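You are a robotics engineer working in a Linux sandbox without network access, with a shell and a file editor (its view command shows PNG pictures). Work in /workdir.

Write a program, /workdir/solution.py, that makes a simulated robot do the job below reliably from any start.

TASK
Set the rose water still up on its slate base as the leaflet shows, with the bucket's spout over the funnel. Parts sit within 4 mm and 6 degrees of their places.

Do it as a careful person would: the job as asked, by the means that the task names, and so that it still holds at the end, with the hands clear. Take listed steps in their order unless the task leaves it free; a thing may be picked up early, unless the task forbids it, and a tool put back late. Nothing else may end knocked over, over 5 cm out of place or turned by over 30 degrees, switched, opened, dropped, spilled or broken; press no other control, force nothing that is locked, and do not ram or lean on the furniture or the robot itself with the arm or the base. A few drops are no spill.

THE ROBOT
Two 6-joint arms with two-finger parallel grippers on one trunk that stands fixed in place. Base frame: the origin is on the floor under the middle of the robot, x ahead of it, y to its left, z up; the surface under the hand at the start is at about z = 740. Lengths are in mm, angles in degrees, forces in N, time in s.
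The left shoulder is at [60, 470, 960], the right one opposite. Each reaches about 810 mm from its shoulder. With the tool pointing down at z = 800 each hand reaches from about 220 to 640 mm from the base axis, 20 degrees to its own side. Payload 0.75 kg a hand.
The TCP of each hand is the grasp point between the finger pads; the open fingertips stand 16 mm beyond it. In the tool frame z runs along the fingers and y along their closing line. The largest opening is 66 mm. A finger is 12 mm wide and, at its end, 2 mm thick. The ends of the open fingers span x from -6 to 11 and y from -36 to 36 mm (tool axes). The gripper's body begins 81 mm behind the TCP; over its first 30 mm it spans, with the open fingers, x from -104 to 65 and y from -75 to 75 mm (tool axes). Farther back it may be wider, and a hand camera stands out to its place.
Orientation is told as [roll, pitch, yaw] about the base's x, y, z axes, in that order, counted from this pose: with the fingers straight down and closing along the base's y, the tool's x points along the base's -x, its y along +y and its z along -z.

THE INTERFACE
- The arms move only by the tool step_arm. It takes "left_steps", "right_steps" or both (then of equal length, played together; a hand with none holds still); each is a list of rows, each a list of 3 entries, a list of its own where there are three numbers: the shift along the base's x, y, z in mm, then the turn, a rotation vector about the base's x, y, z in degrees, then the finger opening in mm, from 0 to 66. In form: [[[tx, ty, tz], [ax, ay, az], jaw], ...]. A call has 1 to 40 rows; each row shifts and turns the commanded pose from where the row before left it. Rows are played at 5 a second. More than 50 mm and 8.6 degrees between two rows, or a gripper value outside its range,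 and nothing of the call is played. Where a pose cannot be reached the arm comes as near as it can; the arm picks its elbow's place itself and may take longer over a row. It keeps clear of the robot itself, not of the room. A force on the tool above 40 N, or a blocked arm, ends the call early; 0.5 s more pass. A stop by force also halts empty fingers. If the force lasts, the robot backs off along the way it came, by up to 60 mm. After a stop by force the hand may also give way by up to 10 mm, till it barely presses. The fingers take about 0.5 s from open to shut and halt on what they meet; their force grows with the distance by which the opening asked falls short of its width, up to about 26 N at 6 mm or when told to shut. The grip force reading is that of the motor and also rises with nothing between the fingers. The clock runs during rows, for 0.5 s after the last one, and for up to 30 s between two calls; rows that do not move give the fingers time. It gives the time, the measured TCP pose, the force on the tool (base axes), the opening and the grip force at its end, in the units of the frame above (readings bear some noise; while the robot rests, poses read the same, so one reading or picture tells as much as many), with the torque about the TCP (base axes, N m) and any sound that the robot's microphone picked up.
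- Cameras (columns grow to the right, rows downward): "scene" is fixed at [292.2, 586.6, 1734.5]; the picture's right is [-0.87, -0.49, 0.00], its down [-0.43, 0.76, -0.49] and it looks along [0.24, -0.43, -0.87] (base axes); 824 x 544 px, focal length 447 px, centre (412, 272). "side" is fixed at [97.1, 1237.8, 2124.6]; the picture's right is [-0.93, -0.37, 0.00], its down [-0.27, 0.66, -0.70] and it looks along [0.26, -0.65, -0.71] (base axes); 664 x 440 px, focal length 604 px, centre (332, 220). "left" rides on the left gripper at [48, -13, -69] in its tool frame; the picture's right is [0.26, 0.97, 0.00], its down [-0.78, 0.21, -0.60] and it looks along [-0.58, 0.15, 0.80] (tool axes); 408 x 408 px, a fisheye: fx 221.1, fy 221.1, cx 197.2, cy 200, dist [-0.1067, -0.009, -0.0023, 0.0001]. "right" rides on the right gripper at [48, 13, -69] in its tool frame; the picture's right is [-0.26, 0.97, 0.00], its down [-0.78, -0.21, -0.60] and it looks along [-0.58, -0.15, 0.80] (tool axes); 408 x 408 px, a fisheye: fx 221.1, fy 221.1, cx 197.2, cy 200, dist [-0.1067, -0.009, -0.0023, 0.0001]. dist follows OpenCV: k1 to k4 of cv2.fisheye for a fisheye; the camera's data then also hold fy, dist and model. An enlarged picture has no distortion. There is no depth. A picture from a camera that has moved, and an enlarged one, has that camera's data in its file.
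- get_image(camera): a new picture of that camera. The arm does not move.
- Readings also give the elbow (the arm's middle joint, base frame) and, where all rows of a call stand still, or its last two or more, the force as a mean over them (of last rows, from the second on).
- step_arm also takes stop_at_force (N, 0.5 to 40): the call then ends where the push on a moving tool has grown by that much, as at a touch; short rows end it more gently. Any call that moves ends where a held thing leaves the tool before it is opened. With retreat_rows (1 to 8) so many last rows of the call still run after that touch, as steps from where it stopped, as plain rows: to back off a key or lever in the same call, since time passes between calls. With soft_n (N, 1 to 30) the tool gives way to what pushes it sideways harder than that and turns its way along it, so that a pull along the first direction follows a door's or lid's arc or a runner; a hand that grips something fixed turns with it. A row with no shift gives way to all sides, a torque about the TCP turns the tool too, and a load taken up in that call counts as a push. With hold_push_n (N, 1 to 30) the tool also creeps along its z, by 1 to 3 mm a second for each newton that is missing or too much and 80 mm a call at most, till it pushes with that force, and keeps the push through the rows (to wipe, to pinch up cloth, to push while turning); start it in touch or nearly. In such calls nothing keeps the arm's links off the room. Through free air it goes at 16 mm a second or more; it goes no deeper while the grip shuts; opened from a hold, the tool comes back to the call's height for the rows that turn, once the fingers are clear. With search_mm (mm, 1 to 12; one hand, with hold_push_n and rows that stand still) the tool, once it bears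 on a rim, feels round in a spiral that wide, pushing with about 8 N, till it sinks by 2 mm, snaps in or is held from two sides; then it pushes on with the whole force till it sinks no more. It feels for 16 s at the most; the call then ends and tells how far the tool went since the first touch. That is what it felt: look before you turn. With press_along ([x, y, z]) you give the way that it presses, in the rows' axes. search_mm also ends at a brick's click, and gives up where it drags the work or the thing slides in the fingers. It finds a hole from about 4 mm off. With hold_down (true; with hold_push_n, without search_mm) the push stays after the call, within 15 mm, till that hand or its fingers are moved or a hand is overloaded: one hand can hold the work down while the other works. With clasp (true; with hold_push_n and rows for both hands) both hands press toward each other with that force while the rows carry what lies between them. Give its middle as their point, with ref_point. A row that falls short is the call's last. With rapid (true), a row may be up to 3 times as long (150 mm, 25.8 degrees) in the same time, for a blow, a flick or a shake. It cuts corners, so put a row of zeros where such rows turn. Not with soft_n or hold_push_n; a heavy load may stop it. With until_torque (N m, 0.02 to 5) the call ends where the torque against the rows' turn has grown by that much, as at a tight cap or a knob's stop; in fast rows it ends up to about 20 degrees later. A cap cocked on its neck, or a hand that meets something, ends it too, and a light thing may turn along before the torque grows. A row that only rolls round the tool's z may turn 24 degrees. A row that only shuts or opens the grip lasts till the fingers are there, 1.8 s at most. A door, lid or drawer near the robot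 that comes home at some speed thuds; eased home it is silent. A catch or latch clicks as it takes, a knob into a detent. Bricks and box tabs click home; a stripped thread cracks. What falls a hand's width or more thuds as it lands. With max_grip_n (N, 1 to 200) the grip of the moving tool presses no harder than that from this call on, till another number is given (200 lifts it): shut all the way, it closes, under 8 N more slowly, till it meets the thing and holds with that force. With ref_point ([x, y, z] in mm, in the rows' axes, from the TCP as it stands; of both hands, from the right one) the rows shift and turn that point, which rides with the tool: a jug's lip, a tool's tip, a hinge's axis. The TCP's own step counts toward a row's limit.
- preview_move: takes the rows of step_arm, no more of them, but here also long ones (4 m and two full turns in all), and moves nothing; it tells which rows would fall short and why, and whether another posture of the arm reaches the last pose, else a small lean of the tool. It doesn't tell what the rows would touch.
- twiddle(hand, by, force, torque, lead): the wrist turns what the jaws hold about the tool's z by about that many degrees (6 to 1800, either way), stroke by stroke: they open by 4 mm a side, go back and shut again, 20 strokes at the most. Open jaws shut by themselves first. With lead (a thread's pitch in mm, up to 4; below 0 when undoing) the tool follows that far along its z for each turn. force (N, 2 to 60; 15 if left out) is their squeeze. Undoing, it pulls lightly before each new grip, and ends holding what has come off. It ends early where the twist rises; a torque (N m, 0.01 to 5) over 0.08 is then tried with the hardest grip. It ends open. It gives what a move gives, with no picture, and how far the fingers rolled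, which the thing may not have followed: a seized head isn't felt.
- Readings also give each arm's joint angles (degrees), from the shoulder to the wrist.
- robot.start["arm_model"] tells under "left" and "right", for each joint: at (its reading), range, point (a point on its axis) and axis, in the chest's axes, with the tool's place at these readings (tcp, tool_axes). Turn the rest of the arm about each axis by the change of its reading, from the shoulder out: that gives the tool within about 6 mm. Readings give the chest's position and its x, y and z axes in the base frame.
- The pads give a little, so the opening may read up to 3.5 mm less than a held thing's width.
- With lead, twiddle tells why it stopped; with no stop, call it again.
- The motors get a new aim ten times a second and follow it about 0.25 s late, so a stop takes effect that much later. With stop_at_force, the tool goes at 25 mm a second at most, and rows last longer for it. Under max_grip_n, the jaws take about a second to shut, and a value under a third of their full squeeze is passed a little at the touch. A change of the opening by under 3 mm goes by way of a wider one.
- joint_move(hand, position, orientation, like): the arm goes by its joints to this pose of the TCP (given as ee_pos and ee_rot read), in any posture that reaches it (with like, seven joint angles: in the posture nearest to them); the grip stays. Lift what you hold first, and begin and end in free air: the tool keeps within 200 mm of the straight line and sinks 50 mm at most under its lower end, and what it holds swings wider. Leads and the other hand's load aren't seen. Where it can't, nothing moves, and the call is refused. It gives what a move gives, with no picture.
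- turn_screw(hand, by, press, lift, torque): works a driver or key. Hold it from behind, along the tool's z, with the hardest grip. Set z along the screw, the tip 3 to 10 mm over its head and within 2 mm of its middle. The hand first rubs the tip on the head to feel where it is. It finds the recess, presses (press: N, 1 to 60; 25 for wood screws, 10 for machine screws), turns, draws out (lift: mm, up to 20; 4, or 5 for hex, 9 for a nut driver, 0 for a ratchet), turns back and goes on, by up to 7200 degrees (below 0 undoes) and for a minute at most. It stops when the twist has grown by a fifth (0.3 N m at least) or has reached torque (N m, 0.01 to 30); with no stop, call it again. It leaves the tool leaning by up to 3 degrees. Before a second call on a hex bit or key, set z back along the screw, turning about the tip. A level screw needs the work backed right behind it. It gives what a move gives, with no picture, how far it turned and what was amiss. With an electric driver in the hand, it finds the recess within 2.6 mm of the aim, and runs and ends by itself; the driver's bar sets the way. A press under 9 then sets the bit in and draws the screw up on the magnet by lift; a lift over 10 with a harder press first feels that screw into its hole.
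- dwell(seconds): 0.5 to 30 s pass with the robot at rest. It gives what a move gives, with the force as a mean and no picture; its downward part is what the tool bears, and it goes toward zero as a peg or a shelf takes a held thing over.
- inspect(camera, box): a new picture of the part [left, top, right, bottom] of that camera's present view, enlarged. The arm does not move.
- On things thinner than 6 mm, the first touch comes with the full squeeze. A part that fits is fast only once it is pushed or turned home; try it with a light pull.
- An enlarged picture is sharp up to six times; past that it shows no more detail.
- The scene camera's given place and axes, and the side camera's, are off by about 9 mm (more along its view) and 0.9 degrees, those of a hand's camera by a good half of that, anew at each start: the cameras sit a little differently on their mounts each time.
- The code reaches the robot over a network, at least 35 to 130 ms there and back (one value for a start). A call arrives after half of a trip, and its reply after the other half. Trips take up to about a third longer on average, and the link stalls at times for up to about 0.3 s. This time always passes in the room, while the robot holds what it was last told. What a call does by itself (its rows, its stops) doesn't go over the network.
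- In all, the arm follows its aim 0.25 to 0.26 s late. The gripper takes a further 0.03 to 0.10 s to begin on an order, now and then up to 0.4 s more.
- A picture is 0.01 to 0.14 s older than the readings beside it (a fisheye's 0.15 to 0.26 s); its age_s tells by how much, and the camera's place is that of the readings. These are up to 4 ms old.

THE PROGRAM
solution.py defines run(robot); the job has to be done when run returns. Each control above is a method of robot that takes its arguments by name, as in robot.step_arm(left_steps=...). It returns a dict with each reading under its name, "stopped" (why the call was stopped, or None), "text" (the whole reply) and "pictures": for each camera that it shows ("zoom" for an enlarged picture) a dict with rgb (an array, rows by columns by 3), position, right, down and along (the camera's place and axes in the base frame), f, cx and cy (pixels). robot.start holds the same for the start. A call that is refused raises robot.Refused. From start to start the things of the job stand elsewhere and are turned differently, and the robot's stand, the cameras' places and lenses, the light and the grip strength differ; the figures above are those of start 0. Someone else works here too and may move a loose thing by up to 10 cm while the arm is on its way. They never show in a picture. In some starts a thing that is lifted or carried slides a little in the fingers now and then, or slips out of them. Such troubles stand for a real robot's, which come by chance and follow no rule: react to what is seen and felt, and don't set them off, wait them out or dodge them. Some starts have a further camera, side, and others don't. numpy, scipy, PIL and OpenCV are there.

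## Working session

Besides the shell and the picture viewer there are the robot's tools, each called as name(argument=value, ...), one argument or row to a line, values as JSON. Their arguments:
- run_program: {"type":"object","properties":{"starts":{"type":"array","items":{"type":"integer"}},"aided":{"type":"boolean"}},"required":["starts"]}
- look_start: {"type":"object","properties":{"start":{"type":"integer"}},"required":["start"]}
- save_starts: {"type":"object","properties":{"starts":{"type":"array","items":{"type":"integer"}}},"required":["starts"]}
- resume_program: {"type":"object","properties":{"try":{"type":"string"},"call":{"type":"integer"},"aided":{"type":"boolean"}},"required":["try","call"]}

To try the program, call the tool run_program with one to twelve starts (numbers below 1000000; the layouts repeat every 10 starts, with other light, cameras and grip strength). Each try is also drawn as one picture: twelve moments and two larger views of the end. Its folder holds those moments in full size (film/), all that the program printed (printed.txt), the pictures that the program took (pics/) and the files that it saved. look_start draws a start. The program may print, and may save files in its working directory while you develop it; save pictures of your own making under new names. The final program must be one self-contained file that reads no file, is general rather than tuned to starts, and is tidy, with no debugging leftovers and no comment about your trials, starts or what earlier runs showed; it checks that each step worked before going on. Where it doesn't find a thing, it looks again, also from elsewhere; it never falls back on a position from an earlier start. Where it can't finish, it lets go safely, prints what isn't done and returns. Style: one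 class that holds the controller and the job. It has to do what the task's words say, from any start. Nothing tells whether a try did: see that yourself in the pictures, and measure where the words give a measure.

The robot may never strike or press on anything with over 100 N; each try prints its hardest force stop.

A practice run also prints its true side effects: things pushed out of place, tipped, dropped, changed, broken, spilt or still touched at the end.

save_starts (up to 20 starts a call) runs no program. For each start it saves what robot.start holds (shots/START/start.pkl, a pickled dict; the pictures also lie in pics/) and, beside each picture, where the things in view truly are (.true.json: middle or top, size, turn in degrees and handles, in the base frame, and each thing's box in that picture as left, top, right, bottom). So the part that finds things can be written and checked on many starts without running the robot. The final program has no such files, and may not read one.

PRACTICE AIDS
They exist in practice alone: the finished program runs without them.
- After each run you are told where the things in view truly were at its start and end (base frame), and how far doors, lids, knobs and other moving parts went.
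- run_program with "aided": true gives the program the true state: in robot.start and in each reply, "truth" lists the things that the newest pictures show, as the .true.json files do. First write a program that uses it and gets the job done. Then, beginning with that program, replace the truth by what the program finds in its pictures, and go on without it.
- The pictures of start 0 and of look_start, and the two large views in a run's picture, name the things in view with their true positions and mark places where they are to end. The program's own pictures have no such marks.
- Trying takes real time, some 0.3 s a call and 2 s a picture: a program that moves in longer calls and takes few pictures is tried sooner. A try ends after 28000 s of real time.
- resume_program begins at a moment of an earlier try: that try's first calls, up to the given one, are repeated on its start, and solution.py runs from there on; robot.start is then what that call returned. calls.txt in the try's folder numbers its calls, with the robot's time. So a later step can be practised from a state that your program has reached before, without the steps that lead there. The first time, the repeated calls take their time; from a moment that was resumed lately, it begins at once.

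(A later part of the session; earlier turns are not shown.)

```bash
cd /workdir; cat src/c_estimate.py src/d_vision.py
```

```text
# ------------------------------------------------------------------ estimation
# Cameras, arms and things are frames in one tree. One Kalman filter holds the errors of them all.

class Filter:
    def __init__(self):
        self.members, self.covariance = [], np.zeros((0, 0))

    def enrol(self, member, covariance):
        """Takes in a member with `absorb`; gives its slice of the state."""
        first = len(self.covariance)
        self.covariance = block_diag(self.covariance, covariance)
        self.members.append(member)
        return slice(first, len(self.covariance))

    def surprise(self, jacobian, miss, noise):
        return miss @ np.linalg.solve(jacobian @ self.covariance @ jacobian.T + noise, miss)

    def update(self, measure):
        """Takes in a measurement; `measure` gives its jacobian, miss and noise at the present estimate."""
        moved = np.zeros(len(self.covariance))
        for _ in range(2):
            jacobian, miss, noise = measure()
            shared = self.covariance @ jacobian.T
            gain = shared @ np.linalg.inv(jacobian @ shared + noise)
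            step = gain @ (miss + jacobian @ moved) - moved
            moved += step
            for member in self.members:
                member.absorb(step[member.slot])
        shrunk = self.covariance - gain @ shared.T
        self.covariance = (shrunk + shrunk.T) / 2

    def redefine(self, slot, rows, noise):
        """From now on the errors in the slot are `rows` times the present state, plus noise."""
        self.covariance[slot] = rows @ self.covariance
        self.covariance[:, slot] = self.covariance @ rows.T
        self.covariance[slot, slot] += noise


class Node:
    """A frame with an uncertain pose in its parent; its error is a twist in its own axes."""

    def __init__(self, belief, parent, local, covariance):
        self.belief, self.parent, self.local = belief, parent, local
        self.slot = belief.enrol(self, covariance)

    @property
    def pose(self):
        return self.parent.pose @ self.local if self.parent else self.local

    def absorb(self, error):
        self.local = self.local @ frame(turn(error[3:]), error[:3])

    def inherited(self, pivot):
        return self.parent.jacobian(pivot) if self.parent else np.zeros((6, len(self.belief.covariance)))

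    def own(self, pivot):
        pose = self.pose
        return lever(pivot - pose[:3, 3]) @ both(pose[:3, :3])

    def jacobian(self, pivot):
        """How the filter's errors move this frame, as a twist in base axes about the pivot."""
        rows = self.inherited(pivot)
        rows[:, self.slot] = self.own(pivot)
        return rows


class Thing(Node):
    def __init__(self, belief, kind):
        super().__init__(belief, None, np.eye(4), np.eye(6))
        self.kind, self.name, self.shape = kind, kind.name, kind.shape
        self.known, self.seated, self.refuted, self.failed = False, False, [], []

    @property
    def centre(self):
        return apply(self.pose, self.shape.centre)

    def put(self, pose, covariance, beside=None, parent=None):
        """Believes the thing at the pose, with the errors of the node `beside` and more of its own."""
        self.parent, self.known = parent, True
        self.local = inverse(parent.pose) @ pose if parent else pose
        centre = self.centre
        rows, back = self.inherited(centre), np.linalg.inv(self.own(centre))
        rows = (beside.jacobian(centre) if beside else 0) - rows
        self.belief.redefine(self.slot, back @ rows, back @ covariance @ back.T)

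    def hand_to(self, parent, covariance):
        """Leaves the thing where it is and lets it ride with another parent, or with none."""
        pose, centre = self.pose, self.centre
        rows, back = self.jacobian(centre), np.linalg.inv(self.own(centre))
        self.parent, self.local = parent, inverse(parent.pose) @ pose if parent else pose
        self.belief.redefine(self.slot, back @ (rows - self.inherited(centre)), back @ covariance @ back.T)

    def loosen(self, covariance):
        self.hand_to(self.parent, covariance)


# ------------------------------------------------------------------------ arms
# Joints: waist, shoulder, elbow, forearm roll, wrist pitch, wrist roll, in radians.

DOWN = np.diag([-1.0, 1, -1])
UPPER_ARM, FOREARM, HAND = np.array([60.0, 0, 300]), 300.0, 199.7
LOWEST = np.array([-120, -60, 20, -168, 6, -170]) * DEG
HIGHEST = np.array([120, 70.5, 165, 168, 120, 170]) * DEG
MIDDLE = np.array([0, 10, 90, 0, 60, 0]) * DEG
PLAY = np.array([.27, .66, .5, .18, .15, .22]) * DEG
OPEN, FINGER_BALLS, ARM_BALLS = 66.0, 54, 11


def links(joints):
    """Elbows, wrists and tool poses for rows of joint angles, in the shoulder's frame."""
    upper = about("ZY", joints[:, :2])
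    fore = about("ZY", np.c_[joints[:, 0], joints[:, 1] + joints[:, 2]])
    hand = fore @ about("ZYZ", joints[:, 3:])
    elbow = upper @ UPPER_ARM
    wrist = elbow + FOREARM * fore[:, :, 2]
    return elbow, wrist, frames(hand, wrist + HAND * hand[:, :, 2])


def joints_for(tools):
    """Joint angles with elbow and wrist bent forward; out of reach, the elbow reads below its range."""
    wrist = tools[:, :3, 3] - HAND * tools[:, :3, 2]
    waist, out, upper = np.arctan2(wrist[:, 1], wrist[:, 0]), norm(wrist[:, :2]), norm(UPPER_ARM)
    bend = np.arccos(np.clip((norm(wrist) ** 2 - upper ** 2 - FOREARM ** 2) / (2 * upper * FOREARM), -1, 1))
    lean = np.arctan2(out, wrist[:, 2]) - np.arctan2(FOREARM * np.sin(bend), upper + FOREARM * np.cos(bend))
    crook = np.arctan2(UPPER_ARM[0], UPPER_ARM[2])
    w = about("ZY", np.c_[waist, lean + bend]).transpose(0, 2, 1) @ tools[:, :3, :3]
    return np.c_[waist, lean - crook, bend + crook, np.arctan2(w[:, 1, 2], w[:, 0, 2]),
                 np.arccos(np.clip(w[:, 2, 2], -1, 1)), np.arctan2(w[:, 2, 1], -w[:, 2, 0])]


def in_range(joints, margin=0.0):
    return np.all((joints > LOWEST + margin) & (joints < HIGHEST - margin), axis=-1)


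@lru_cache(8)
def finger_shape(opening):
    gap = opening / 2 - .17
    cuts = ((16, -1.54, 8.3, 0, 1.5), (-30, -18.96, 17.29, 4.82, 22.05), (-62, -32, 30, 6, 24))
    loops = np.array([[(a, gap + c, z), (b, gap + c, z), (b, gap + d, z), (a, gap + d, z)] for z, a, b, c, d in cuts])
    return Shape([Block(loops[k:k + 2] * [1, side, 1]) for k in (0, 1) for side in (1, -1)])


@lru_cache(16)
def hand_balls(opening, side):
    """Balls (x, y, z, radius) in the tool's frame: FINGER_BALLS over the fingers, then those over the rest."""
    cuts = ((14.8, -2, 8.6, 1.2, 1.2), (10, -4, 9.6, 2.4, 1.9), (4, -6, 10.8, 4.2, 2.9), (-4, -9, 12.2, 6.4, 4.3),
            (-14, -13, 14.2, 9.2, 6), (-26, -17.5, 16.6, 12.6, 8.2), (-41, -23, 22, 14.5, 9.5),
            (-57, -29, 30, 16, 11), (-70, -22, 22, 17, 12))
    fingers = [(x, sign * (opening / 2 + y), z, r) for z, low, high, y, r in cuts
               for x in np.linspace(low + r, high - r, 3) for sign in (1, -1)]
    rail = [(x, y, -90, 20) for x in (-9, 9) for y in range(-60, 61, 20)]
    housing = [(-80, y, -121, 32) for y in (-16, 16)] + [(-45, 0, -128, 22)]
    lens = [(55, -15 * side, -84, 17), (32, -10 * side, -88, 12)]
    return np.array(fingers + rail + housing + lens + [(0, 0, -122, 38), (0, 0, -152, 42), (0, 0, -190, 48)])


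class Arm(Node):
    """One arm: what its motors read and were told, and where that truly puts its hand."""

    def __init__(self, belief, name, reply):
        self.name, self.side = name, 1 if name == "left" else -1
        self.shoulder = shift((60, 470 * self.side, 960))
        self.faults = np.zeros((3, 6))
        sizes = np.r_[1.2, 1.2, 1.2, 2.2, 2.2, 2.2, np.full(6, .4), 0, .7, .7, 0, .7, 0] * DEG
        super().__init__(belief, Node(belief, None, self.shoulder, spread(6, .5)), np.eye(4), np.diag(sizes ** 2))
        self.tool = Node(belief, self, np.eye(4), self.wander)
        picture = reply["pictures"][name]
        self.camera = Node(belief, self.tool, inverse(self.read_pose(reply)) @ camera_pose(picture), spread(4.5, .4))
        self.joints = self.aim = joints_for((inverse(self.shoulder) @ self.read_pose(reply))[None])[0]
        self.sag_bias, self.adrift = np.zeros(6), True
        self.jaw = self.opening = OPEN
        self.held = self.grip = None
        self.read(reply)

    wander = spread(.6, .13)

    def read_pose(self, reply):
        rotation = Rotation.from_euler("xyz", reply[self.name + "_ee_rot"], degrees=True).as_matrix()
        return frame(rotation @ DOWN, reply[self.name + "_ee_pos"])

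    def read(self, reply):
        """Takes new readings. The small errors that no term explains change as the hand moves."""
        before, now = links(self.joints[None])[2][0], inverse(self.shoulder) @ self.read_pose(reply)
        self.joints, self.opening = joints_for(now[None])[0], reply[self.name + "_grip_width"]
        if reply[self.name + "_joint angles"][5] < 0:
            self.joints[3:] = self.joints[3:] * [1, -1, 1] - np.pi * np.sign(self.joints[3:]) * [1, 0, 1]
        gone = twist_between(before, now, before[:3, 3])
        kept = np.exp(-norm(gone[:3]) / 300 - norm(gone[3:]) / (40 * DEG) - .015)
        self.absorb(np.zeros(18))
        slot, local = self.tool.slot, self.tool.local
        self.tool.local = frame(turn(kept * turn_vector(local[:3, :3])), kept * local[:3, 3])
        self.belief.redefine(slot, kept * np.eye(len(self.belief.covariance))[slot], (1 - kept ** 2) * self.wander)

    @staticmethod
    def terms(joints):
        """What each joint's error is made of: a constant, its angle, and the lever of the load on it."""
        elbow, wrist, tools = links(joints)
        out = np.c_[np.cos(joints[:, 0]), np.sin(joints[:, 0]), np.zeros(len(joints))]
        levers = np.zeros_like(joints)
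        for joint, point in ((1, 0), (2, elbow), (4, wrist)):
            levers[:, joint] = np.sum((tools[:, :3, 3] - point) * out, 1) / 600
        return np.stack([np.ones_like(joints), joints - MIDDLE, levers], 1)

    def true_joints(self, joints):
        return joints + np.sum(self.terms(joints) * self.faults, 1)

    def true_links(self, joints):
        base, (elbow, wrist, tools) = self.parent.pose, links(self.true_joints(joints))
        return apply(base, elbow), apply(base, wrist), base @ tools @ self.tool.local

    def solve(self, tools):
        """The readings at which the hand truly has these poses."""
        joints = goal = joints_for(inverse(self.parent.pose) @ tools @ inverse(self.tool.local))
        for _ in range(2):
            joints = goal - np.sum(self.terms(joints) * self.faults, 1)
        return joints

    def sag(self, joints):
        """How far the aim must lie beyond a posture to hold the arm's weight there."""
        levers = self.terms(joints[None])[0, 2]
        return np.array([0, -.35 - 1.0 * levers[1], -.65, 0, -.1 - .5 * levers[4], 0]) * DEG + self.sag_bias

    def absorb(self, error):
        self.faults = self.faults + error.reshape(3, 6)
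        self.local = links(self.true_joints(self.joints[None]))[2][0]

    def balls(self, joints, opening):
        """Centres for each row of joints, and radii, of balls that cover fingers, hand and arm, in that order."""
        elbow, wrist, tools = self.true_links(joints)
        hand, shoulder = hand_balls(opening, self.side), self.parent.pose[:3, 3]
        fore = [wrist + share * (elbow - wrist) for share in np.linspace(.1, 1, 7)]
        upper = [elbow + share * (shoulder - elbow) for share in (.2, .4, .6, .8)]
        centres = hand[:, :3] @ tools[:, :3, :3].transpose(0, 2, 1) + tools[:, None, :3, 3]
        return np.concatenate([centres, np.stack(fore + upper, 1)], 1), np.r_[hand[:, 3], [46] * 4, [58] * 3, [66] * 4]

    def turns(self, pivot):
        """The twist about the pivot that each joint gives the hand."""
        base, joints = self.parent.pose, self.true_joints(self.joints[None])
        elbow, wrist, tool = (link[0] for link in links(joints))
        across, along = turn(EZ * joints[0, 0]) @ EY, unit(wrist - elbow)
        axes = np.array([EZ, across, across, along, turn(along * joints[0, 3]) @ across, tool[:3, 2]]) @ base[:3, :3].T
        points = apply(base, np.array([0 * EZ, 0 * EZ, elbow, wrist, wrist, wrist]))
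        return np.c_[cross(axes, pivot - points), axes].T

    def own(self, pivot):
        return (self.turns(pivot)[:, None] * self.terms(self.joints[None])[0]).reshape(6, -1)


def camera_pose(picture):
    axes = np.array([picture["right"], picture["down"], picture["along"]], float).T
    return frame(Rotation.from_matrix(axes).as_matrix(), picture["position"])


# ---------------------------------------------------------------------- vision
# Poses in this section are in the camera's frame; twists are in its axes, about the shape's centre.

BINS = 8


class Picture:
    """An undistorted picture, the camera node that took it, and the patch of table to search in it."""

    def __init__(self, data, camera, patch=None):
        self.patch = patch
        self.camera, self.f, self.middle = camera, data["f"], np.array([data["cx"], data["cy"]])
        self.rgb = np.ascontiguousarray(data["rgb"])
        self.size = np.array(self.rgb.shape[1::-1])
        colours = self.rgb.astype("f4")
        grey = colours.mean(2, keepdims=True)
        self.tones = cv2.GaussianBlur(np.concatenate([grey, 1.7 * (colours - grey)], 2), (0, 0), .6)
        self.made, self.explained = {}, set()

    def pixels(self, points):
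        return self.f * points[..., :2] / np.maximum(points[..., 2:], 1) + self.middle

    def shows(self, points, margin=3):
        pixels = self.pixels(points)
        return np.all((pixels > margin) & (pixels < self.size - margin), -1) & (points[..., 2] > 20)

    @cached_property
    def edges(self):
        """For each of BINS directions, how clearly each pixel lies on an edge across it, from 0 to 127."""
        smooth = cv2.GaussianBlur(self.tones, (0, 0), .7)
        dx, dy = (cv2.Sobel(smooth, -1, *order, scale=1 / 8) for order in ((1, 0), (0, 1)))
        light = (smooth[..., 0] + 12) ** -2
        xx, xy, yy = (np.einsum("ijk,ijk->ij", a, b) * light for a, b in ((dx, dx), (dx, dy), (dy, dy)))
        power = xx + yy
        gain = 127 / .4 / (power + max(.015 ** 2, 9 * float(np.median(power[::4, ::4]))))
        return [(np.maximum((xx - yy) * cos + 2 * xy * sin - .6 * power, 0) * gain).astype("u1")
                for cos, sin in np.transpose(circle(BINS)).tolist()]

    def erase(self, mask):
        """Leaves the edges under the mask out of all later searches."""
        self.edges, self.made = [edge * ~mask for edge in self.edges], {}

    def edge_maps(self, blur):
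        """For each direction, stacked, how near an edge across it is, less what is usual around."""
        if blur not in self.made:
            maps = []
            for edge in self.edges:
                near = cv2.GaussianBlur(cv2.dilate(edge, np.ones((blur + 1, blur + 1))), (0, 0), .7 * blur)
                usual = cv2.blur(near, (8 * blur + 9,) * 2)
                maps.append(np.pad(cv2.addWeighted(near, 1, usual, -.7, 0, dtype=cv2.CV_8S), 1))
            self.made[blur] = np.vstack(maps)
        return self.made[blur]

    def agreement(self, x, y, normals, blur):
        """For each column of pixel places, how well edges with these normals, one to a row, are met there."""
        (height, width), maps = self.rgb.shape[:2], self.edge_maps(blur)
        bins = (np.round(np.arctan2(normals[:, 1], normals[:, 0]) / np.pi * BINS) % BINS).astype("i4")
        index = (np.clip(y, -1, height) + 1).astype("i4") * (width + 2) + (np.clip(x, -1, width) + 1).astype("i4")
        return maps.take(index + bins[:, None] * (height + 2) * (width + 2)).sum(0, "i4") / (127 * len(x))

    def busy(self, points, radius):
        """Whether there are edges enough around each point for a thing of this radius."""
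        reach = radius * self.f / np.median(points[:, 2])
        total = cv2.boxFilter((np.max(self.edges, 0) > 50).astype("f4"), -1, (int(2 * reach) + 1,) * 2, normalize=False)
        x, y = np.clip(self.pixels(points), 0, self.size - 1).astype(int).T
        return total[y, x] > 8 * reach

    def crossings(self, pixels, normals, reach):
        """Along each normal, the offsets at which an edge crosses it squarely, and how clear each is."""
        offsets = np.arange(-np.ceil(reach) - 1, np.ceil(reach) + 1.1, .5)
        line, along = pixels[:, None] + offsets[:, None] * normals[:, None] - .5, normals[:, None, ::-1] * [1, -1]
        strips = [cv2.remap(self.tones, (line + side * along).astype("f4"), None, cv2.INTER_LINEAR,
                            borderMode=cv2.BORDER_REPLICATE) for side in (-1.5, 0, 1.5)]
        mean = sum(strips) / 3
        slope, skewed = norm(mean[:, 2:] - mean[:, :-2]), norm(strips[2] - strips[0])[:, 2:-2] / 3
        before, here, after = slope[:, :-2], slope[:, 1:-1], slope[:, 2:]
        between = np.clip(.25 * (after - before) / (2 * here - after - before + 1e-6), -.3, .3)
        contrast = here / (mean[:, 2:-2, 0] + 12)
        clear = (here >= after) & (here > before)
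        clear = clear * contrast ** 2 / (contrast ** 2 + .035 ** 2) * np.exp(-.5 * (skewed / (.35 * here + .3)) ** 2)
        best = np.argsort(-clear, 1)[:, :6]
        return np.take_along_axis(offsets[2:-2] + between, best, 1), np.take_along_axis(clear, best, 1)

    def colour_miss(self, shape, pose, hidden):
        """How far the hues at the shape's place are from its own."""
        eye, misses = inverse(pose)[:3, 3], [0.0]
        for colour, points, normals in shape.patches:
            points = points[np.sum(unit(eye - points) * normals, 1) > .25]
            points = apply(pose, points[~shape.hides(points, eye, -.3)])
            points = points[self.shows(points) & ~hidden(points)]
            if len(points) >= 8:
                seen = self.rgb[tuple(self.pixels(points).astype(int).T[::-1])] + 2.0
                hue, own = np.median(seen / seen.sum(1, keepdims=True), 0) - 1 / 3, colour - 1 / 3
                misses.append(norm(hue - own * np.clip(hue @ own / (own @ own), .75, 1.45)))
        return max(misses)


class Outline:
    """The edges that a shape at some pose draws in a picture."""

    def __init__(self, picture, shape, pose, hidden, count):
        index, outer, share = shape.contour(inverse(pose)[:3, 3], count,
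                                            hidden and (lambda points: picture.shows(apply(pose, points))))
        points, pieces = apply(pose, shape.point[index]), shape.piece[index] @ pose[:3, :3].T
        keep = ~hidden(points) if hidden and len(points) else np.ones(len(points), bool)
        self.share, self.centre = share * keep.sum() / max(len(keep), 1), apply(pose, shape.centre)
        self.points, self.outer, self.pixels = points[keep], outer[keep], picture.pixels(points[keep])
        self.normals = unit(picture.pixels(self.points + .1 * pieces[keep]) - self.pixels)[:, ::-1] * [1, -1]
        self.scale = picture.f / self.points[:, 2]

    def motion(self, directions):
        """Pixels that each edge moves along its direction for each unit of a twist."""
        depth = -np.sum(directions * self.points[:, :2], 1) / self.points[:, 2]
        pull = np.c_[directions, depth] * self.scale[:, None]
        return np.c_[pull, cross(self.points - self.centre, pull)]


class Fit:
    """A shape's pose as one picture shows it, with how sure and how good that is."""

    def __init__(self, picture, shape, guess, covariance, hidden, pose):
        self.quality = self.share = 0.0
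        pivot, stiffness = apply(guess, shape.centre), np.linalg.inv(covariance)
        for widths in ((2.5, 2.5, 2, 2, 1.5, 1.5), (1.5, 1.5, 1.2, 1, 1, 1), (1, .8, .7, .7, .7, .7)):
            outline = Outline(picture, shape, pose, hidden, 170)
            if len(outline.points) < 12:
                return
            offsets, clear = picture.crossings(outline.pixels, outline.normals, 3 * widths[0] + 4)
            rows, twist = outline.motion(outline.normals), np.zeros(6)
            gone = lever(apply(pose, shape.centre) - pivot) @ twist_between(guess, pose, pivot)
            trust = np.where(outline.outer, 1, .6) / (.3 ** 2 + (.15 * outline.scale) ** 2)
            trust *= 40 * np.sqrt(outline.share) / len(trust)
            for width in widths:
                width = np.hypot(width, .15 * outline.scale)[:, None]
                misses = offsets - (rows @ twist)[:, None]
                chances = clear * np.exp(-.5 * (misses / width) ** 2)
                met = chances.sum(1)
                weighted = rows.T * trust * met / (met + .15)
                self.information = weighted @ rows
                self.pull = weighted @ (np.sum(chances * misses, 1) / (met + 1e-9))
                step = np.linalg.solve(self.information + stiffness, self.pull - stiffness @ (gone + twist))
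                twist, self.pull = twist + step, self.pull - self.information @ step
            pose = nudge(pose, twist, outline.centre)
        misses = (offsets - (rows @ twist)[:, None]) / (1.2 * width)
        found = [np.max(clear * np.exp(-.5 * (misses - aside) ** 2), 1).mean() for aside in (0, -5, -3.5, 3.5, 5)]
        self.quality = (found[0] - np.mean(found[1:])) / (1 - np.mean(found[1:])) / shape.clarity
        self.pose, self.share, self.outline = pose, outline.share, outline


def fit_near(picture, shape, guess, covariance, hidden, tries=2):
    """The best fit of the shape among the poses that the covariance allows around the guess."""
    outline = Outline(picture, shape, guess, hidden, 60)
    poses, chance = [guess], np.random.default_rng(0)
    if len(outline.points) >= 12:
        root = np.linalg.cholesky(covariance)
        across, down = ((outline.motion(0 * outline.normals + axis) @ root).astype("f4") for axis in np.eye(2))
        sway = np.sqrt(np.mean(np.sum(across ** 2 + down ** 2, 1)) / 2)
        if sway > 1.5:
            blur = 2 if sway < 25 else 4
            x, y = outline.pixels.T[..., None].astype("f4")
            sideways = (outline.motion(outline.normals) @ root).astype("f4")
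            values, axes = np.linalg.eigh(sideways.T @ sideways / len(x))
            draws = 1.2 * chance.standard_normal((int(np.clip(12 * sway ** 2, 400, 6000)), 6), "f4")
            for stride in (4, 3, 2, 1.5, 1, 0):
                scores = picture.agreement(x + across @ draws.T, y + down @ draws.T, outline.normals, blur)
                draws, best = draws[np.argsort(.004 * np.sum(draws ** 2, 1) - scores)[:500]], []
                while len(draws) and len(best) < 12:
                    best.append(draws[0])
                    draws = draws[((draws - draws[0]) @ axes) ** 2 @ values > blur ** 2]
                jitter = axes * np.minimum(.3 * stride * blur / np.sqrt(np.abs(values) + 1e-9), .2 * stride)
                draws = np.vstack([best, np.repeat(best, 50, 0)
                                   + chance.standard_normal((50 * len(best), 6), "f4") @ jitter.T]).astype("f4")
            poses = [nudge(guess, root @ draw, outline.centre) for draw in best[:tries]] + poses * int(sway < 4)
    return max((Fit(picture, shape, guess, covariance, hidden, pose) for pose in poses), key=lambda fit: fit.quality)


def scan(picture, shape, rests, places):
    """Slides the shape over the places (x, y, z) in each rest pose; gives each place's best score and pose."""
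    eye, view = picture.camera.pose[:3, 3], inverse(picture.camera.pose)
    scores, best = np.full(len(places), -1.0), np.zeros(len(places), int)
    sights = unit(places - eye)[:, :2]
    cells = np.floor((sights - sights.min(0)) / .3) @ [1, 100]
    blur = 2 if shape.radius < 100 else 4
    for cell in np.unique(cells):
        group = np.flatnonzero(cells == cell)
        middle = places[group].mean(0)
        steps = (places[group] - middle) @ view[:3, :3].T
        steps = np.c_[steps[:, :2] * picture.f + steps[:, 2:] * picture.middle, steps[:, 2]].T.astype("f4", "C")
        for number, rest in enumerate(rests):
            outline = Outline(picture, shape, view @ shift(middle) @ rest, None, 30)
            points = (np.c_[outline.pixels, np.ones(len(outline.pixels))] * outline.points[:, 2:]).T.astype("f4")
            for first in range(0, len(group), 2000):
                x, y, z = steps[:, None, first:first + 2000] + points[..., None]
                score, some = picture.agreement(x / z, y / z, outline.normals, blur), group[first:first + 2000]
                better = score > scores[some]
                scores[some[better]], best[some[better]] = score[better], number
    return scores, best
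```

```bash
cd /workdir; cat src/e_scene.py
```

```text
# ----------------------------------------------------------------------- scene

AREA = np.array([(260, -700), (880, 700)])
GOOD_FIT, GOOD_FIND, GOOD_HUE = .33, .5, .085


def grid_of(xs, ys, z):
    return np.stack(np.meshgrid(xs, ys, [z]), -1).reshape(-1, 3).astype(float)


def on_table(places, margin):
    return np.all((places[:, :2] > AREA[0] + margin) & (places[:, :2] < AREA[1]), 1)


def behind_balls(eye, covers, points):
    """Which points the balls that cover some arms hide from the eye."""
    centres, radii = np.concatenate([c[0] for c, _ in covers]) - eye, .9 * np.concatenate([r for _, r in covers])
    along = unit(points - eye) @ centres.T
    return np.any((np.sum(centres ** 2, 1) - along ** 2 < radii ** 2) & (along > 0)
                  & (along < norm(points - eye)[:, None]), 1)


class Scene:
    """All that is believed about cameras, arms and things, and how pictures change it."""

    def __init__(self, start):
        self.belief, self.lenses = Filter(), start["pictures"]
        self.arms = [Arm(self.belief, name, start) for name in ("left", "right")]
        self.fixed = [name for name in ("scene", "side") if name in self.lenses]
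        self.cameras = {name: Node(self.belief, None, camera_pose(self.lenses[name]), spread((8, 8, 14), 1))
                        for name in self.fixed}
        self.cameras.update({arm.name: arm.camera for arm in self.arms})
        self.things = {kind.name: Thing(self.belief, kind) for kind in list_kinds()}
        self.parts = [thing for thing in self.things.values() if thing.kind.on]

    def known(self, but=()):
        return [thing for thing in self.things.values() if thing.known and thing not in but]

    def other(self, arm):
        return self.arms[arm is self.arms[0]]

    def supports(self, thing):
        return [self.things[name] for name in thing.kind.on]

    def ground(self, points):
        """The height of the table, board or slate under each point."""
        heights = np.full(len(points), TABLE)
        for thing in self.known(self.parts):
            slab, (x, y, _) = thing.shape.solids[0], apply(inverse(thing.pose), points).T
            heights[slab.distance(x, y, np.ones_like(x)) < 0] = TABLE + slab.grid[..., 2].max()
        return heights

    def sockets(self, thing):
        """Where the feet of a thing belong."""
        return np.array([apply(self.things[name].pose, np.array(point)) for name, point in thing.kind.on.items()])

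    def seat(self, thing):
        """Where a thing belongs: upright, and along the slate or from one of its sockets to the other."""
        sockets = self.sockets(thing)
        x, y, _ = sockets[1] - sockets[0] if len(sockets) > 1 else self.things["slate"].pose[:3, 0]
        return frame(turn(EZ * np.arctan2(y, x)), sockets.mean(0))

    @staticmethod
    def offset(thing, goal):
        """How far the feet of a thing are beside and above the goal, and by what angle it is turned from it."""
        kind, pose = thing.kind, thing.pose
        goal = max(goal @ kind.turns, key=lambda turned: turned[:3, 0] @ pose[:3, 0])
        miss = apply(pose, kind.feet) - apply(goal, kind.feet)
        angles = angle_between(pose[:3, :3].T, goal[:3, :3].T)
        return norm(miss[:, :2]).max(), miss[:, 2].max(), angles.max() if kind.keyed else angles[2]

    def doubt(self, thing, node, point):
        """The standard error of a point of a thing as seen from another frame, in its worst direction."""
        rows = (thing.jacobian(point) - node.jacobian(point))[:3]
        return np.sqrt(np.linalg.eigvalsh(rows @ self.belief.covariance @ rows.T)[-1])

    def note_resting(self, thing):
        """Takes in that a loose thing touches the flat under it."""
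        def measure():
            points = apply(thing.pose, thing.shape.point[::3])
            gaps = points[:, 2] - self.ground(points)
            return thing.jacobian(points[np.argmin(gaps)])[2:3], -gaps.min(keepdims=True), np.array([[.6 ** 2]])
        if abs(measure()[1][0]) < 4.5:
            self.belief.update(measure)

    def note_pinched(self, thing, arm):
        """Takes in that the fingers have shut on a thing: they hold it midway, square to their closing line."""
        def measure():
            site, tool = thing.pose @ arm.grip.site, arm.tool.pose
            closing, rows = tool[:3, 1], thing.jacobian(site[:3, 3]) - arm.tool.jacobian(site[:3, 3])
            return (np.array([closing @ rows[:3], cross(site[:3, 2], closing) @ rows[3:]]),
                    -np.array([site[:3, 3] - tool[:3, 3], site[:3, 2]]) @ closing, np.diag([.5, 1.5 * DEG]) ** 2)
        axes = both(arm.tool.pose[:3, :3])
        thing.hand_to(arm.tool, axes @ spread((1.5, 5, 1.5), 5) @ axes.T)
        self.belief.update(measure)

    def note_seated(self, thing):
        """Takes in that a thing stands upright in its socket."""
        support = self.supports(thing)[0]

        def measure():
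            socket, pose = self.sockets(thing)[0], thing.pose
            foot, own = apply(pose, thing.kind.feet), thing.jacobian(socket)
            return (np.vstack([(own - support.jacobian(socket))[:3], own[3:5]]),
                    np.r_[socket - foot[np.argmin(norm(foot - socket))], cross(pose[:3, 2], EZ)[:2]],
                    spread((.8, .8, .5), .5)[:5, :5])
        thing.hand_to(support, spread(.01, .01))
        self.belief.update(measure)
        thing.seated = True

    def window(self, name, points, margin):
        """The part of a camera's picture that shows the points with a margin in mm, or None."""
        lens, points = self.lenses[name], apply(inverse(self.cameras[name].pose), points)
        size, scale = np.array(lens["rgb"].shape[1::-1]), 1 / np.maximum(points[:, 2], 1)
        if lens.get("model") == "fisheye":
            angle = angle_between(points, EZ)
            scale = angle * np.polyval(np.r_[lens["dist"][::-1], 1], angle ** 2) / (norm(points[:, :2]) + 1e-9)
            points, scale = points[angle < 55 * DEG], scale[angle < 55 * DEG]
        pixels = lens["f"] * points[:, :2] * scale[:, None] + [lens["cx"], lens["cy"]]
        keep = np.all((pixels > 0) & (pixels < size), 1) & (points[:, 2] > 20)
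        if not keep.any():
            return None
        pixels, pad = pixels[keep], margin * lens["f"] / norm(points[keep])[:, None]
        low, high = (pixels - pad).min(0), (pixels + pad).max(0)
        half = size * np.clip(np.max((high - low) / size), 1 / 6, 1) / 2
        middle = np.clip((low + high) / 2, half, size - half)
        return np.r_[middle - half, middle + half].round().astype(int).tolist()

    def sighted(self, name, thing, points):
        """The share of these points of a thing that nothing else hides from a camera."""
        camera = self.cameras[name]
        return 1 - self.screen(camera.pose[:3, 3], [thing], self.carrier(camera))(points).mean()

    def carrier(self, camera):
        return next((arm for arm in self.arms if arm.camera is camera), None)

    def screen(self, eye, but=(), behind=None, arms=None):
        """A test for which points are hidden from an eye, which may ride `behind` the fingers of an arm."""
        bodies = [(thing.shape, inverse(thing.pose), -.3 if thing.parent is None else .3) for thing in self.known(but)]
        if behind:
            bodies.append((finger_shape(round(behind.opening)), inverse(behind.tool.pose), 1))
        covers = [arm.balls(arm.joints[None], round(arm.opening)) for arm in arms or self.arms if arm is not behind]

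        def hidden(points):
            rays, found = unit(points - eye), behind_balls(eye, covers, points)
            for shape, into, margin in bodies:
                middle = shape.centre - apply(into, eye)
                if np.any(norm(cross(rays @ into[:3, :3].T, middle)) < shape.radius):
                    found[~found] = shape.hides(apply(into, points[~found]), apply(into, eye), margin)
            return found
        return hidden

    def screen_of(self, picture, thing):
        """The same for a picture, with points in its camera's frame."""
        pose = picture.camera.pose
        hidden = self.screen(pose[:3, 3], [thing], self.carrier(picture.camera))
        return lambda points: hidden(apply(pose, points))

    def relative(self, node, shape, camera):
        """A node's pose in a camera's frame, and how the filter's errors move it there."""
        view, pivot = inverse(camera.pose), apply(node.pose, shape.centre)
        return view @ node.pose, both(view[:3, :3]) @ (node.jacobian(pivot) - camera.jacobian(pivot))

    def measurement(self, node, shape, camera, fit, floor):
        """The fit as the filter takes it in; `floor` is what it cannot know, however clear the edges."""
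        values, axes = np.linalg.eigh(fit.information + 1e-6 * np.eye(6))
        root = np.sqrt(values)[:, None] * axes.T

        def measure():
            pose, jacobian = self.relative(node, shape, camera)
            twist = twist_between(pose, fit.pose, apply(pose, shape.centre))
            return root @ jacobian, root @ twist + axes.T @ fit.pull / np.sqrt(values), np.eye(6) + root @ floor @ root.T
        return measure

    def take_in(self, thing, camera, fit):
        """Corrects the beliefs by a fit. One that they cannot explain means that the thing has moved."""
        kind, centre = thing.kind, apply(fit.pose, thing.shape.centre)
        floor = spread(kind.rough, np.clip(kind.rough / kind.shape.radius / DEG, .08, 1))
        floor[:3, :3] += np.outer(centre, centre) * (kind.rough / kind.shape.radius) ** 2
        if not kind.fold:
            floor[3:, 3:] += 100 * np.outer(fit.pose[:3, 2], fit.pose[:3, 2])
        measure = self.measurement(thing, thing.shape, camera, fit, floor)
        surprise = self.belief.surprise(*measure())
        if surprise > 28:
            thing.loosen(spread(6, 5) if kind.on else spread((10, 10, .1), (.02, .02, 3)))
        self.belief.update(measure)
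        return surprise

    def track(self, picture, thing, slack=2.0):
        """Looks for a thing about where it is believed: True if seen, False if not, None if out of sight."""
        guess, jacobian = self.relative(thing, thing.shape, picture.camera)
        least = min(.22, 10 / thing.shape.radius)
        if picture.shows(apply(guess, thing.kind.skin)).mean() < least:
            return None
        hidden = self.screen_of(picture, thing)
        leeway = 1.5 * jacobian @ self.belief.covariance @ jacobian.T + spread(slack, min(slack, 8, 100 * slack / thing.shape.radius))
        fit = fit_near(picture, thing.shape, guess, leeway, hidden)
        self.last = fit
        if fit.share < least:
            return None
        if fit.quality < GOOD_FIT + .2 * max(0, .6 - fit.share) or picture.colour_miss(thing.shape, fit.pose, hidden) > 1.3 * GOOD_HUE:
            return False if fit.share > .6 else None
        fit.surprise = self.take_in(thing, picture.camera, fit)
        thing.quality = fit.quality
        return True

    def find_fingers(self, picture, arm):
        """Learns from the edges of its own fingers where a hand's camera sits."""
        shape = finger_shape(round(arm.opening))
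        guess, jacobian = self.relative(arm.tool, shape, arm.camera)
        back = inverse(guess)
        fit = fit_near(picture, shape, guess, jacobian @ self.belief.covariance @ jacobian.T + spread(.3, .1),
                       lambda points: apply(back, points)[:, 2] < -22, 4)
        self.last = fit
        if fit.quality > GOOD_FIT:
            self.belief.update(self.measurement(arm.tool, shape, arm.camera, fit, spread(.5, .5)))
        return fit.quality > GOOD_FIT

    def explain(self, picture):
        """Takes the edges of all that is known out of the picture, so that searches see only the rest."""
        mask = np.zeros(picture.rgb.shape[:2], "u1")
        for thing in set(self.known()) - picture.explained:
            pose = inverse(picture.camera.pose) @ thing.pose
            picture.explained.add(thing)
            if picture.shows(apply(pose, thing.kind.skin)).any():
                fit = Fit(picture, thing.shape, pose, spread(3, 1), lambda points: points[:, 2] < 0, pose)
                for solid in thing.shape.solids:
                    corners = picture.pixels(apply(fit.pose if fit.quality > GOOD_FIT else pose, solid.grid))
                    hull = cv2.convexHull(np.clip(corners, -9e3, 9e3).reshape(-1, 2).astype("i4"))
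                    cv2.polylines(mask, [hull], True, 1, 5)
                    if solid.reach < 100 and not isinstance(solid, Tube) or solid.grid[..., 2].max() > 50 < solid.reach / 2:
                        cv2.fillConvexPoly(mask, hull, 1)
        if mask.any():
            picture.erase(mask > 0)

    def peaks(self, picture, kind, level):
        """The places in the picture's patch of table where the kind's edges are best met: (score, pose)."""
        (x, y), (deep, wide) = picture.patch
        step, height = (3, TABLE + BOARD / 2) if kind.on else (9, TABLE)
        places = grid_of(np.arange(x - deep, x + deep, step), np.arange(y - wide, y + wide, step), height)
        places, rests = places[on_table(places, 0 if kind.on else 60)], kind.rests(level)
        middles = apply(inverse(picture.camera.pose), places + EZ * apply(rests[0], kind.core.centre)[2])
        keep = picture.shows(middles)
        if kind.on and keep.any():
            keep[keep] = picture.busy(middles[keep], kind.core.radius)
        if keep.any():
            places = places[keep]
            scores, best = scan(picture, kind.core, rests, places)
            for _ in range(4):
                peak = np.argmax(scores)
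                yield scores[peak], shift(places[peak]) @ rests[best[peak]]
                scores[norm(places - places[peak]) < .4 * kind.core.radius] = -1

    def candidates(self, pictures, thing, level):
        """Fits of a thing at rest anywhere in the pictures, with what each is worth."""
        kind, tried = thing.kind, 0
        peaks = [(*peak, picture) for picture in pictures for peak in self.peaks(picture, kind, level)]
        peaks.sort(key=lambda peak: -peak[0])
        for score, rest, picture in peaks:
            view, hidden, detail = inverse(picture.camera.pose), self.screen_of(picture, thing), 0
            if score < max(.14, .65 * peaks[0][0]) or tried > 3:
                return
            if hidden(apply(view @ rest, kind.skin[::4])).mean() > .6:
                continue
            leeway = spread((3, 3, 5), 8) if kind.on else spread((8, 8, .2), (.05, .05, 3))
            doubt = picture.camera.jacobian(rest[:3, 3])[2:5]
            leeway[2:5, 2:5] += doubt @ self.belief.covariance @ doubt.T
            fit = fit_near(picture, kind.core, view @ rest, both(view[:3, :3]) @ leeway @ both(view[:3, :3]).T, hidden, 1)
            tried += 1
            if fit.quality > GOOD_FIT and fit.share > .45:
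                if kind.core is not kind.shape:
                    detail, spin = best_spin(picture, kind, fit.pose)
                    rest, fit.pose = rest @ spin, fit.pose @ spin
                miss = picture.colour_miss(kind.shape, fit.pose, hidden)
                if miss < GOOD_HUE:
                    worth = (fit.quality - .2 - miss + 2 * detail) * np.sqrt(fit.share * min(kind.shape.radius, 50))
                    yield worth, thing, picture, rest, fit

    def discover(self, pictures, things, level, bar):
        """Finds things in the pictures and gives each in turn; the clearest come first and keep others off."""
        things = [thing for thing in things if not thing.known and thing.kind.rests(level)]
        for picture in pictures if things else ():
            self.explain(picture)
        found = [one for thing in things for one in self.candidates(pictures, thing, level)]
        for _, thing, picture, rest, fit in sorted(found, key=lambda one: -one[0]):
            pose = picture.camera.pose @ fit.pose
            if thing.known or fit.quality < bar or self.clashes(thing, pose):
                continue
            fit = Fit(picture, thing.shape, fit.pose, spread(2, 2), self.screen_of(picture, thing), fit.pose)
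            if fit.quality < .8 * bar or fit.share < .4 or any(norm(pose[:3, 3] - place) < 12 for place in thing.refuted):
                continue
            if thing.kind.on:
                lowest = apply(pose, thing.kind.skin)[:, 2].min()
                thing.put(shift(EZ * (TABLE + BOARD / 2 - lowest)) @ pose, spread((40, 40, 6), 15))
            else:
                thing.put(rest, spread((60, 60, .2), (.04, .04, 20)))
            self.take_in(thing, picture.camera, fit)
            thing.quality = fit.quality
            yield thing

    def clashes(self, thing, pose):
        """Whether the thing at this pose would stand in another one."""
        points = apply(pose, thing.kind.skin)
        for other in self.known([thing]):
            if thing.kind.on and other.kind.on:
                mine = np.mean(other.shape.distance(apply(inverse(other.pose), points)) < 3)
                theirs = np.mean(thing.shape.distance(apply(inverse(pose) @ other.pose, other.kind.skin)) < 3)
                if max(mine, theirs) > .3:
                    return True
            elif not thing.kind.on and not other.kind.on and norm(other.centre - apply(pose, thing.shape.centre)) < 160:
                return True
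        return False


def best_spin(picture, kind, pose):
    """The turn about its own axis at which a thing's edges beyond its core are best met, and how well."""
    spins, scores = frames(about("Z", np.arange(0, 360 / kind.fold, 180 if kind.core_fold else 6)[:, None] * DEG)), []
    for spin in spins:
        outline = Outline(picture, kind.shape, pose @ spin, None, 100)
        off = kind.core.distance(apply(inverse(pose @ spin), outline.points)) > 1
        x, y = outline.pixels[off].T[..., None]
        scores.append(off.mean() * picture.agreement(x, y, outline.normals[off], 2)[0] if off.any() else 0)
    return max(scores), spins[np.argmax(scores)]
```

```bash
cd /workdir; cat src/f_plan.py
```

```text
# -------------------------------------------------------------------- planning

FAR, LIFT, BACK, HOVER = 30.0, 32.0, 45.0, 25.0
STRIDE = np.array([500, 500, 400, 120, 200, 80])
PLATFORM_EDGE, PLATFORM_TOP, ROOM_SIDE = 200, 850, 780


class Grip:
    """A way to pinch a thing: the hand's poses in the thing's frame, one for each side it may come from.

    The fingertips go `beyond` the site and lean by `tilt` from its axis. A `tight` grip is for
    cramped or far places: it opens less, comes in more from above and makes do with less room.
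    """

    def __init__(self, kind, number, beyond, tilt, tight):
        self.site, self.width = kind.grips[number]
        self.tilt, self.opening = tilt, min(OPEN, round(self.width + (12 if tight else 16)))
        self.rise, self.least = (2.0, -1.0) if tight else (0.0, 0.0)
        self.tools = self.site @ SPINS @ frame(turn(-EY * tilt) @ DOWN) @ shift((-2.7, 0, beyond - 16))
        self.cost = 1.2 * number + .3 * (8 - beyond)
        self.free = np.full(AZIMUTHS, True) if tight else np.arange(AZIMUTHS) % 2 == 0
        for opening, back, gap in ((self.width + 3, 0, .2), (self.opening, 0, 2), (self.opening, 10, 2), (self.opening, 25, 2)):
            balls, tools = hand_balls(opening, 0), self.backed(self.tools[:AZIMUTHS if kind.keyed else 1], back)
            centres = balls[:, :3] @ tools[:, :3, :3].transpose(0, 2, 1) + tools[:, None, :3, 3]
            gaps = kind.shape.distance(centres.reshape(-1, 3)).reshape(len(tools), -1) - balls[:, 3]
            self.free &= (gaps[:, :FINGER_BALLS].min(1) > gap) & (gaps[:, FINGER_BALLS:].min(1) > 5)

    def backed(self, tools, distance):
        """Hand poses drawn back along the way in."""
        tools = tools.copy()
        tools[..., :3, 3] += distance * unit(self.rise * EZ - tools[..., :3, 2])
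        return tools


@lru_cache(2)
def grips_for(kind, tight):
    grips = [Grip(kind, number, beyond, tilt * DEG, tight) for number in range(len(kind.grips)) for beyond in (8, 4)
             for tilt in (range(-135, 136, 5) if tight else range(-180, 180, 15))]
    return [grip for grip in grips if grip.free.any()]


class Planner:
    """Chooses grips, places and ways that keep clear of all that the scene holds."""

    def __init__(self, scene):
        self.scene, self.floor = scene, TABLE + 180
        self.chance, self.eyes = np.random.default_rng(0), []

    def gaps(self, centres, radii, but):
        """How far each ball is from the nearest thing, up to FAR."""
        x, y, z = centres.transpose(2, 0, 1)
        gaps = np.min([z - self.floor, np.maximum(x - PLATFORM_EDGE, z - PLATFORM_TOP), ROOM_SIDE - np.abs(y)], 0)
        gaps, radii = np.minimum(gaps - radii, FAR), np.broadcast_to(radii, gaps.shape)
        for thing in self.scene.known(but):
            near = np.nonzero(norm(centres - thing.centre) - radii < thing.shape.radius + FAR)
            points = apply(inverse(thing.pose), centres[near])
            close = norm(np.maximum(np.abs(points - thing.shape.centre) - thing.shape.half, 0)) - radii[near] < FAR
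            if close.any():
                near, doubt = tuple(index[close] for index in near), 2 * max(0, thing.kind.rough - 1)
                gaps[near] = np.minimum(gaps[near], thing.shape.distance(points[close]) - radii[near] - doubt)
        return gaps

    def room(self, arm, joints, opening, but=()):
        """For each posture, by how much the arm is farther from things and from itself than it must be."""
        centres, radii = arm.balls(joints, opening)
        margins = np.r_[np.full(FINGER_BALLS, 2.0), np.full(len(radii) - FINGER_BALLS - ARM_BALLS, 7), [15] * ARM_BALLS]
        hand, own = slice(FINGER_BALLS - 6, -ARM_BALLS - 3), slice(1 - ARM_BALLS, None)
        apart = norm(centres[:, hand, None] - centres[:, None, own]) - radii[hand, None] - radii[own]
        return np.where(apart.min((1, 2)) > -6, self.gaps(centres, radii + margins, but).min(1), -FAR)

    def rate(self, arm, tools, grip, thing, lift, leeway=0.0):
        """How well the hand can come to each pose, and lift the thing from it; -inf if it cannot."""
        joints, least = arm.solve(tools), grip.least - leeway
        left, scores = np.flatnonzero(in_range(joints, -leeway * DEG)), np.full(len(tools), -np.inf)
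        room, spare = np.full(len(tools), 6.0), np.full(len(tools), 14.0)
        for poses in (tools, grip.backed(tools, BACK), shift(EZ * lift) @ tools, grip.backed(tools, BACK / 2)):
            if len(left):
                postures = arm.solve(poses[left])
                spare[left] = np.minimum(spare[left], np.minimum(postures - LOWEST, HIGHEST - postures).min(1) / DEG)
                keep = (spare[left] > 3 + 3 * grip.least - leeway) & (np.abs(postures - joints[left]).max(1) < 40 * DEG)
                left, postures = left[keep], postures[keep]
            if len(left):
                room[left] = np.minimum(room[left], self.room(arm, postures, grip.opening, [thing]))
                left = left[room[left] > least]
        scores[left] = room[left] + .35 * spare[left] - np.abs(joints[left]) @ [0, 0, 0, 1, 0, .5]
        return scores

    def rate_grips(self, arm, grips, thing, pose, lift, wanted=True):
        """The same for each grip, by rows, from each side, on the thing at a pose."""
        tools, scores = pose @ np.array([grip.tools for grip in grips]), np.full((len(grips), AZIMUTHS), -np.inf)
        for opening, grip in {grip.opening: grip for grip in grips}.items():
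            some = wanted & np.array([one.free & (one.opening == opening) for one in grips])
            if some.any():
                scores[some] = self.rate(arm, tools[some], grip, thing, lift)
        weight = cross(apply(pose, thing.shape.centre) - apply(pose, np.array([one.site[:3, 3] for one in grips])), EZ)
        return scores - .08 * np.abs(np.sum(weight[:, None] * tools[..., :3, 1], -1))

    def rate_goal(self, grips, thing, goal, lift):
        """For each arm, how well each grip serves to put the thing at the goal, turned as it may be."""
        if thing.kind.keyed:
            return [np.max([self.rate_grips(arm, grips, thing, goal @ spin, lift) for spin in thing.kind.turns], 0)
                    for arm in self.scene.arms]
        return [self.rate_grips(arm, grips, thing, goal, lift).max(1, keepdims=True) for arm in self.scene.arms]

    def choose_grip(self, grips, thing, pose, ends):
        """The best (score, arm, grip, hand pose) to take the thing from a pose, given each grip's worth at the end."""
        if not thing.kind.keyed:
            pose = pose @ frame(turn(EZ * np.arctan2(pose[2, 1], pose[2, 0])))
        own, best = np.array([grip.tools for grip in grips]), None
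        costs = [[grip.cost] for grip in grips] + np.abs(own[..., 2, 0] + .45)
        for tool in thing.failed:
            costs += 3 * (np.sum((pose @ own)[..., :3, :3] * tool[:3, :3], (2, 3)) > 2.75)
        for arm, end in zip(self.scene.arms, ends):
            scores = self.rate_grips(arm, grips, thing, pose, LIFT, np.isfinite(end)) + end - costs
            row, side = np.unravel_index(np.argmax(scores), scores.shape)
            if scores[row, side] > (best[0] if best else -np.inf):
                best = scores[row, side], arm, grips[row], pose @ own[row, side]
        return best

    def choose_turn(self, arm, goal, lift):
        """How the goal is best turned about its axis for the thing as it now lies in the hand, or None."""
        thing = arm.held
        tools = goal @ thing.kind.turns @ inverse(thing.local)
        scores = self.rate(arm, tools, arm.grip, thing, lift, 2) - .002 * norm(STRIDE * (arm.solve(tools) - arm.joints))
        return thing.kind.turns[np.argmax(scores)] if np.isfinite(scores.max()) else None

    def free_spots(self, thing):
        """Upright poses for the thing on free table or board between the arms, the roomiest first."""
        kind, places = thing.kind, grid_of(range(370, 661, 20), range(-400, 401, 20), TABLE)
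        places[:, 2] = self.scene.ground(places)
        others = np.vstack([apply(other.pose, other.kind.skin) for other in self.scene.known([thing])])
        free = cdist(places[:, :2], others[:, :2]).min(1) - np.abs(kind.skin[:, :2]).max()
        free[places[:, 2] > TABLE + BOARD] = 0
        worth = np.minimum(free, 50) - .15 * norm(places[:, :2] - [450, 0])
        for _ in range(12):
            best = np.argmax(np.where(free > 10, worth, -np.inf))
            if free[best] > 10:
                free[norm(places - places[best]) < 45] = 0
                yield from shift(places[best]) @ (SPINS[:AZIMUTHS // kind.fold:6] if kind.keyed else SPINS[:1])

    def plan(self, thing):
        """(arm, grip, hand pose, stopover): how to take the thing to its seat, or else to a stopover."""
        kind, seat, options = thing.kind, self.scene.seat(thing), []
        for tight in (False, True):
            grips = grips_for(kind, tight)
            options.append((grips, self.rate_goal(grips, thing, seat, kind.depth + HOVER)))
            direct = self.choose_grip(grips, thing, thing.pose, options[-1][1])
            if direct:
                return *direct[1:], None
        for first_grips, _ in options:
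            for grips, ends in options:
                found = []
                for spot in self.free_spots(thing):
                    onward = self.choose_grip(grips, thing, spot, ends)
                    first = onward and self.choose_grip(first_grips, thing, thing.pose,
                                                        self.rate_goal(first_grips, thing, spot, HOVER))
                    found += [(onward[0] + first[0] - .3 * len(found), *first[1:], spot)] if first else []
                    if len(found) >= 4:
                        break
                if found:
                    return max(found, key=lambda one: one[0])[1:]
        return None

    def way_room(self, arm, joints, opening):
        """The room on a way: for the arm, for what it holds, and from the other arm."""
        room, (centres, radii) = self.room(arm, joints, opening, [arm.held]), arm.balls(joints, opening)
        centres, radii = centres[:, FINGER_BALLS - 12:], radii[FINGER_BALLS - 12:]
        if arm.held:
            tools, points = arm.true_links(joints)[2], apply(arm.held.local, thin_out(arm.held.kind.skin, 16))
            load = points @ tools[:, :3, :3].transpose(0, 2, 1) + tools[:, None, :3, 3]
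            room = np.minimum(room, self.gaps(load, 8.0, [arm.held]).min(1))
            centres, radii = np.concatenate([centres, load], 1), np.r_[radii, np.full(len(points), 8)]
        other = self.scene.other(arm)
        theirs, sizes = other.balls(other.joints[None], OPEN)
        apart = (cdist(centres.reshape(-1, 3), theirs[0]) - sizes).min(1).reshape(len(joints), -1) - radii
        return np.minimum(room, apart.min(1) - 25)

    def route(self, arm, goal, opening):
        """Postures that lead the arm to a posture by straight joint moves, or None."""
        ends = np.array([arm.joints, goal])
        tools, slack = arm.true_links(ends)[2], self.way_room(arm, ends, opening) - 1
        whole = twist_between(*tools, tools[0, :3, 3])
        poses = [shift(EZ * lift) @ nudge(tools[0], share * whole, tools[0, :3, 3]) @ shift(-EZ * back)
                 for share in (0, .33, .67, 1) for lift, back in ((0, 50), (50, 0), (60, 60), (130, 0), (210, 0))]
        random = ends[0] + self.chance.uniform(-.1, 1.1, (60, 1)) * (ends[1] - ends[0]) \
            + self.chance.normal((0, -.35, 0, 0, .2, 0), (.2, .2, .25, .2, .3, .3), (60, 6))
        nodes = np.vstack([arm.solve(np.array(poses)), random])
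        nodes = nodes[in_range(nodes)]
        nodes = np.vstack([ends, nodes[self.way_room(arm, nodes, opening) > 8]])

        def lean(joints):
            return np.arccos(np.clip(arm.true_links(joints)[2][:, 2, :3] @ arm.held.local[:3, 2], -1, 1))

        def is_free(a, b):
            joints = np.linspace(nodes[a], nodes[b], int(lengths[a, b] / 14) + 3)
            need = np.minimum(np.min(slack + .12 * cdist(joints * STRIDE, ends * STRIDE), 1), 14)
            return np.all(self.way_room(arm, joints, opening) > need) and not (
                arm.held and lean(joints).max() > lean(ends).max() + 35 * DEG)

        lengths, proven = cdist(nodes * STRIDE, nodes * STRIDE) + 30, set()
        for _ in range(300):
            before, path = dijkstra(lengths, indices=0, return_predecessors=True)[1], [1]
            while path[0] > 0:
                path.insert(0, before[path[0]])
            if path[0] < 0:
                break
            for a, b in zip(path, path[1:]):
                if (a, b) not in proven and not is_free(a, b):
                    lengths[a, b] = lengths[b, a] = 0
                    break
                proven.add((a, b))
            else:
                return nodes[path]
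        return None

    def viewpoint(self, arm, points, distance, but=()):
        """A posture from which the hand's camera sees the points clearly and unlike before, or None."""
        scene, target = self.scene, points.mean(0)
        window = unit(np.array([-.3, .07 * arm.side, .95]))
        angles = self.chance.uniform((-180, 5, -100), (180, 60, 100), (600, 3)) * DEG * [1, -1, 1]
        turns = about("ZYZ", angles) @ DOWN @ swing(window, EZ)
        sights = turns @ window
        eyes = target - distance * self.chance.uniform(.85, 1.4, (len(sights), 1)) * sights
        joints = arm.solve(frames(turns, eyes - turns @ arm.camera.local[:3, 3]))
        worth = -.001 * norm(STRIDE * (joints - arm.joints)) - .3 * np.abs(joints[:, 3]) - .005 * norm(eyes - target)
        for eye in self.eyes[-8:]:
            worth -= 2 * np.exp(-norm(eyes - eye) / (.4 * distance))
        usable = np.flatnonzero(in_range(joints, 5 * DEG))
        usable = usable[self.room(arm, joints[usable], OPEN) > 15] if len(usable) else usable
        usable, points = usable[np.argsort(-worth[usable])[:12]], points[::1 + len(points) // 40]
        if not len(usable):
            return None
        best = max(usable, key=lambda k: worth[k] - 4 * scene.screen(eyes[k], but, arms=[scene.other(arm)])(points).mean())
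        self.eyes.append(eyes[best])
        return joints[best]

    def rest_postures(self, arm):
        """Folded postures, those first that hide least of the table from the fixed cameras."""
        scene, places = self.scene, grid_of(range(320, 720, 50), range(-550, 551, 50), TABLE + 30)
        postures = np.array([[waist * arm.side, -28, 122, 0, 72, 0] for waist in (-78, -45, 0, 30)]) * DEG

        def hiding(posture):
            covers = [arm.balls(posture[None], OPEN)]
            return sum(behind_balls(scene.cameras[name].pose[:3, 3], covers, places).mean() * weight
                       for name, weight in zip(scene.fixed, (1, .5)))
        return sorted(postures, key=hiding)
```

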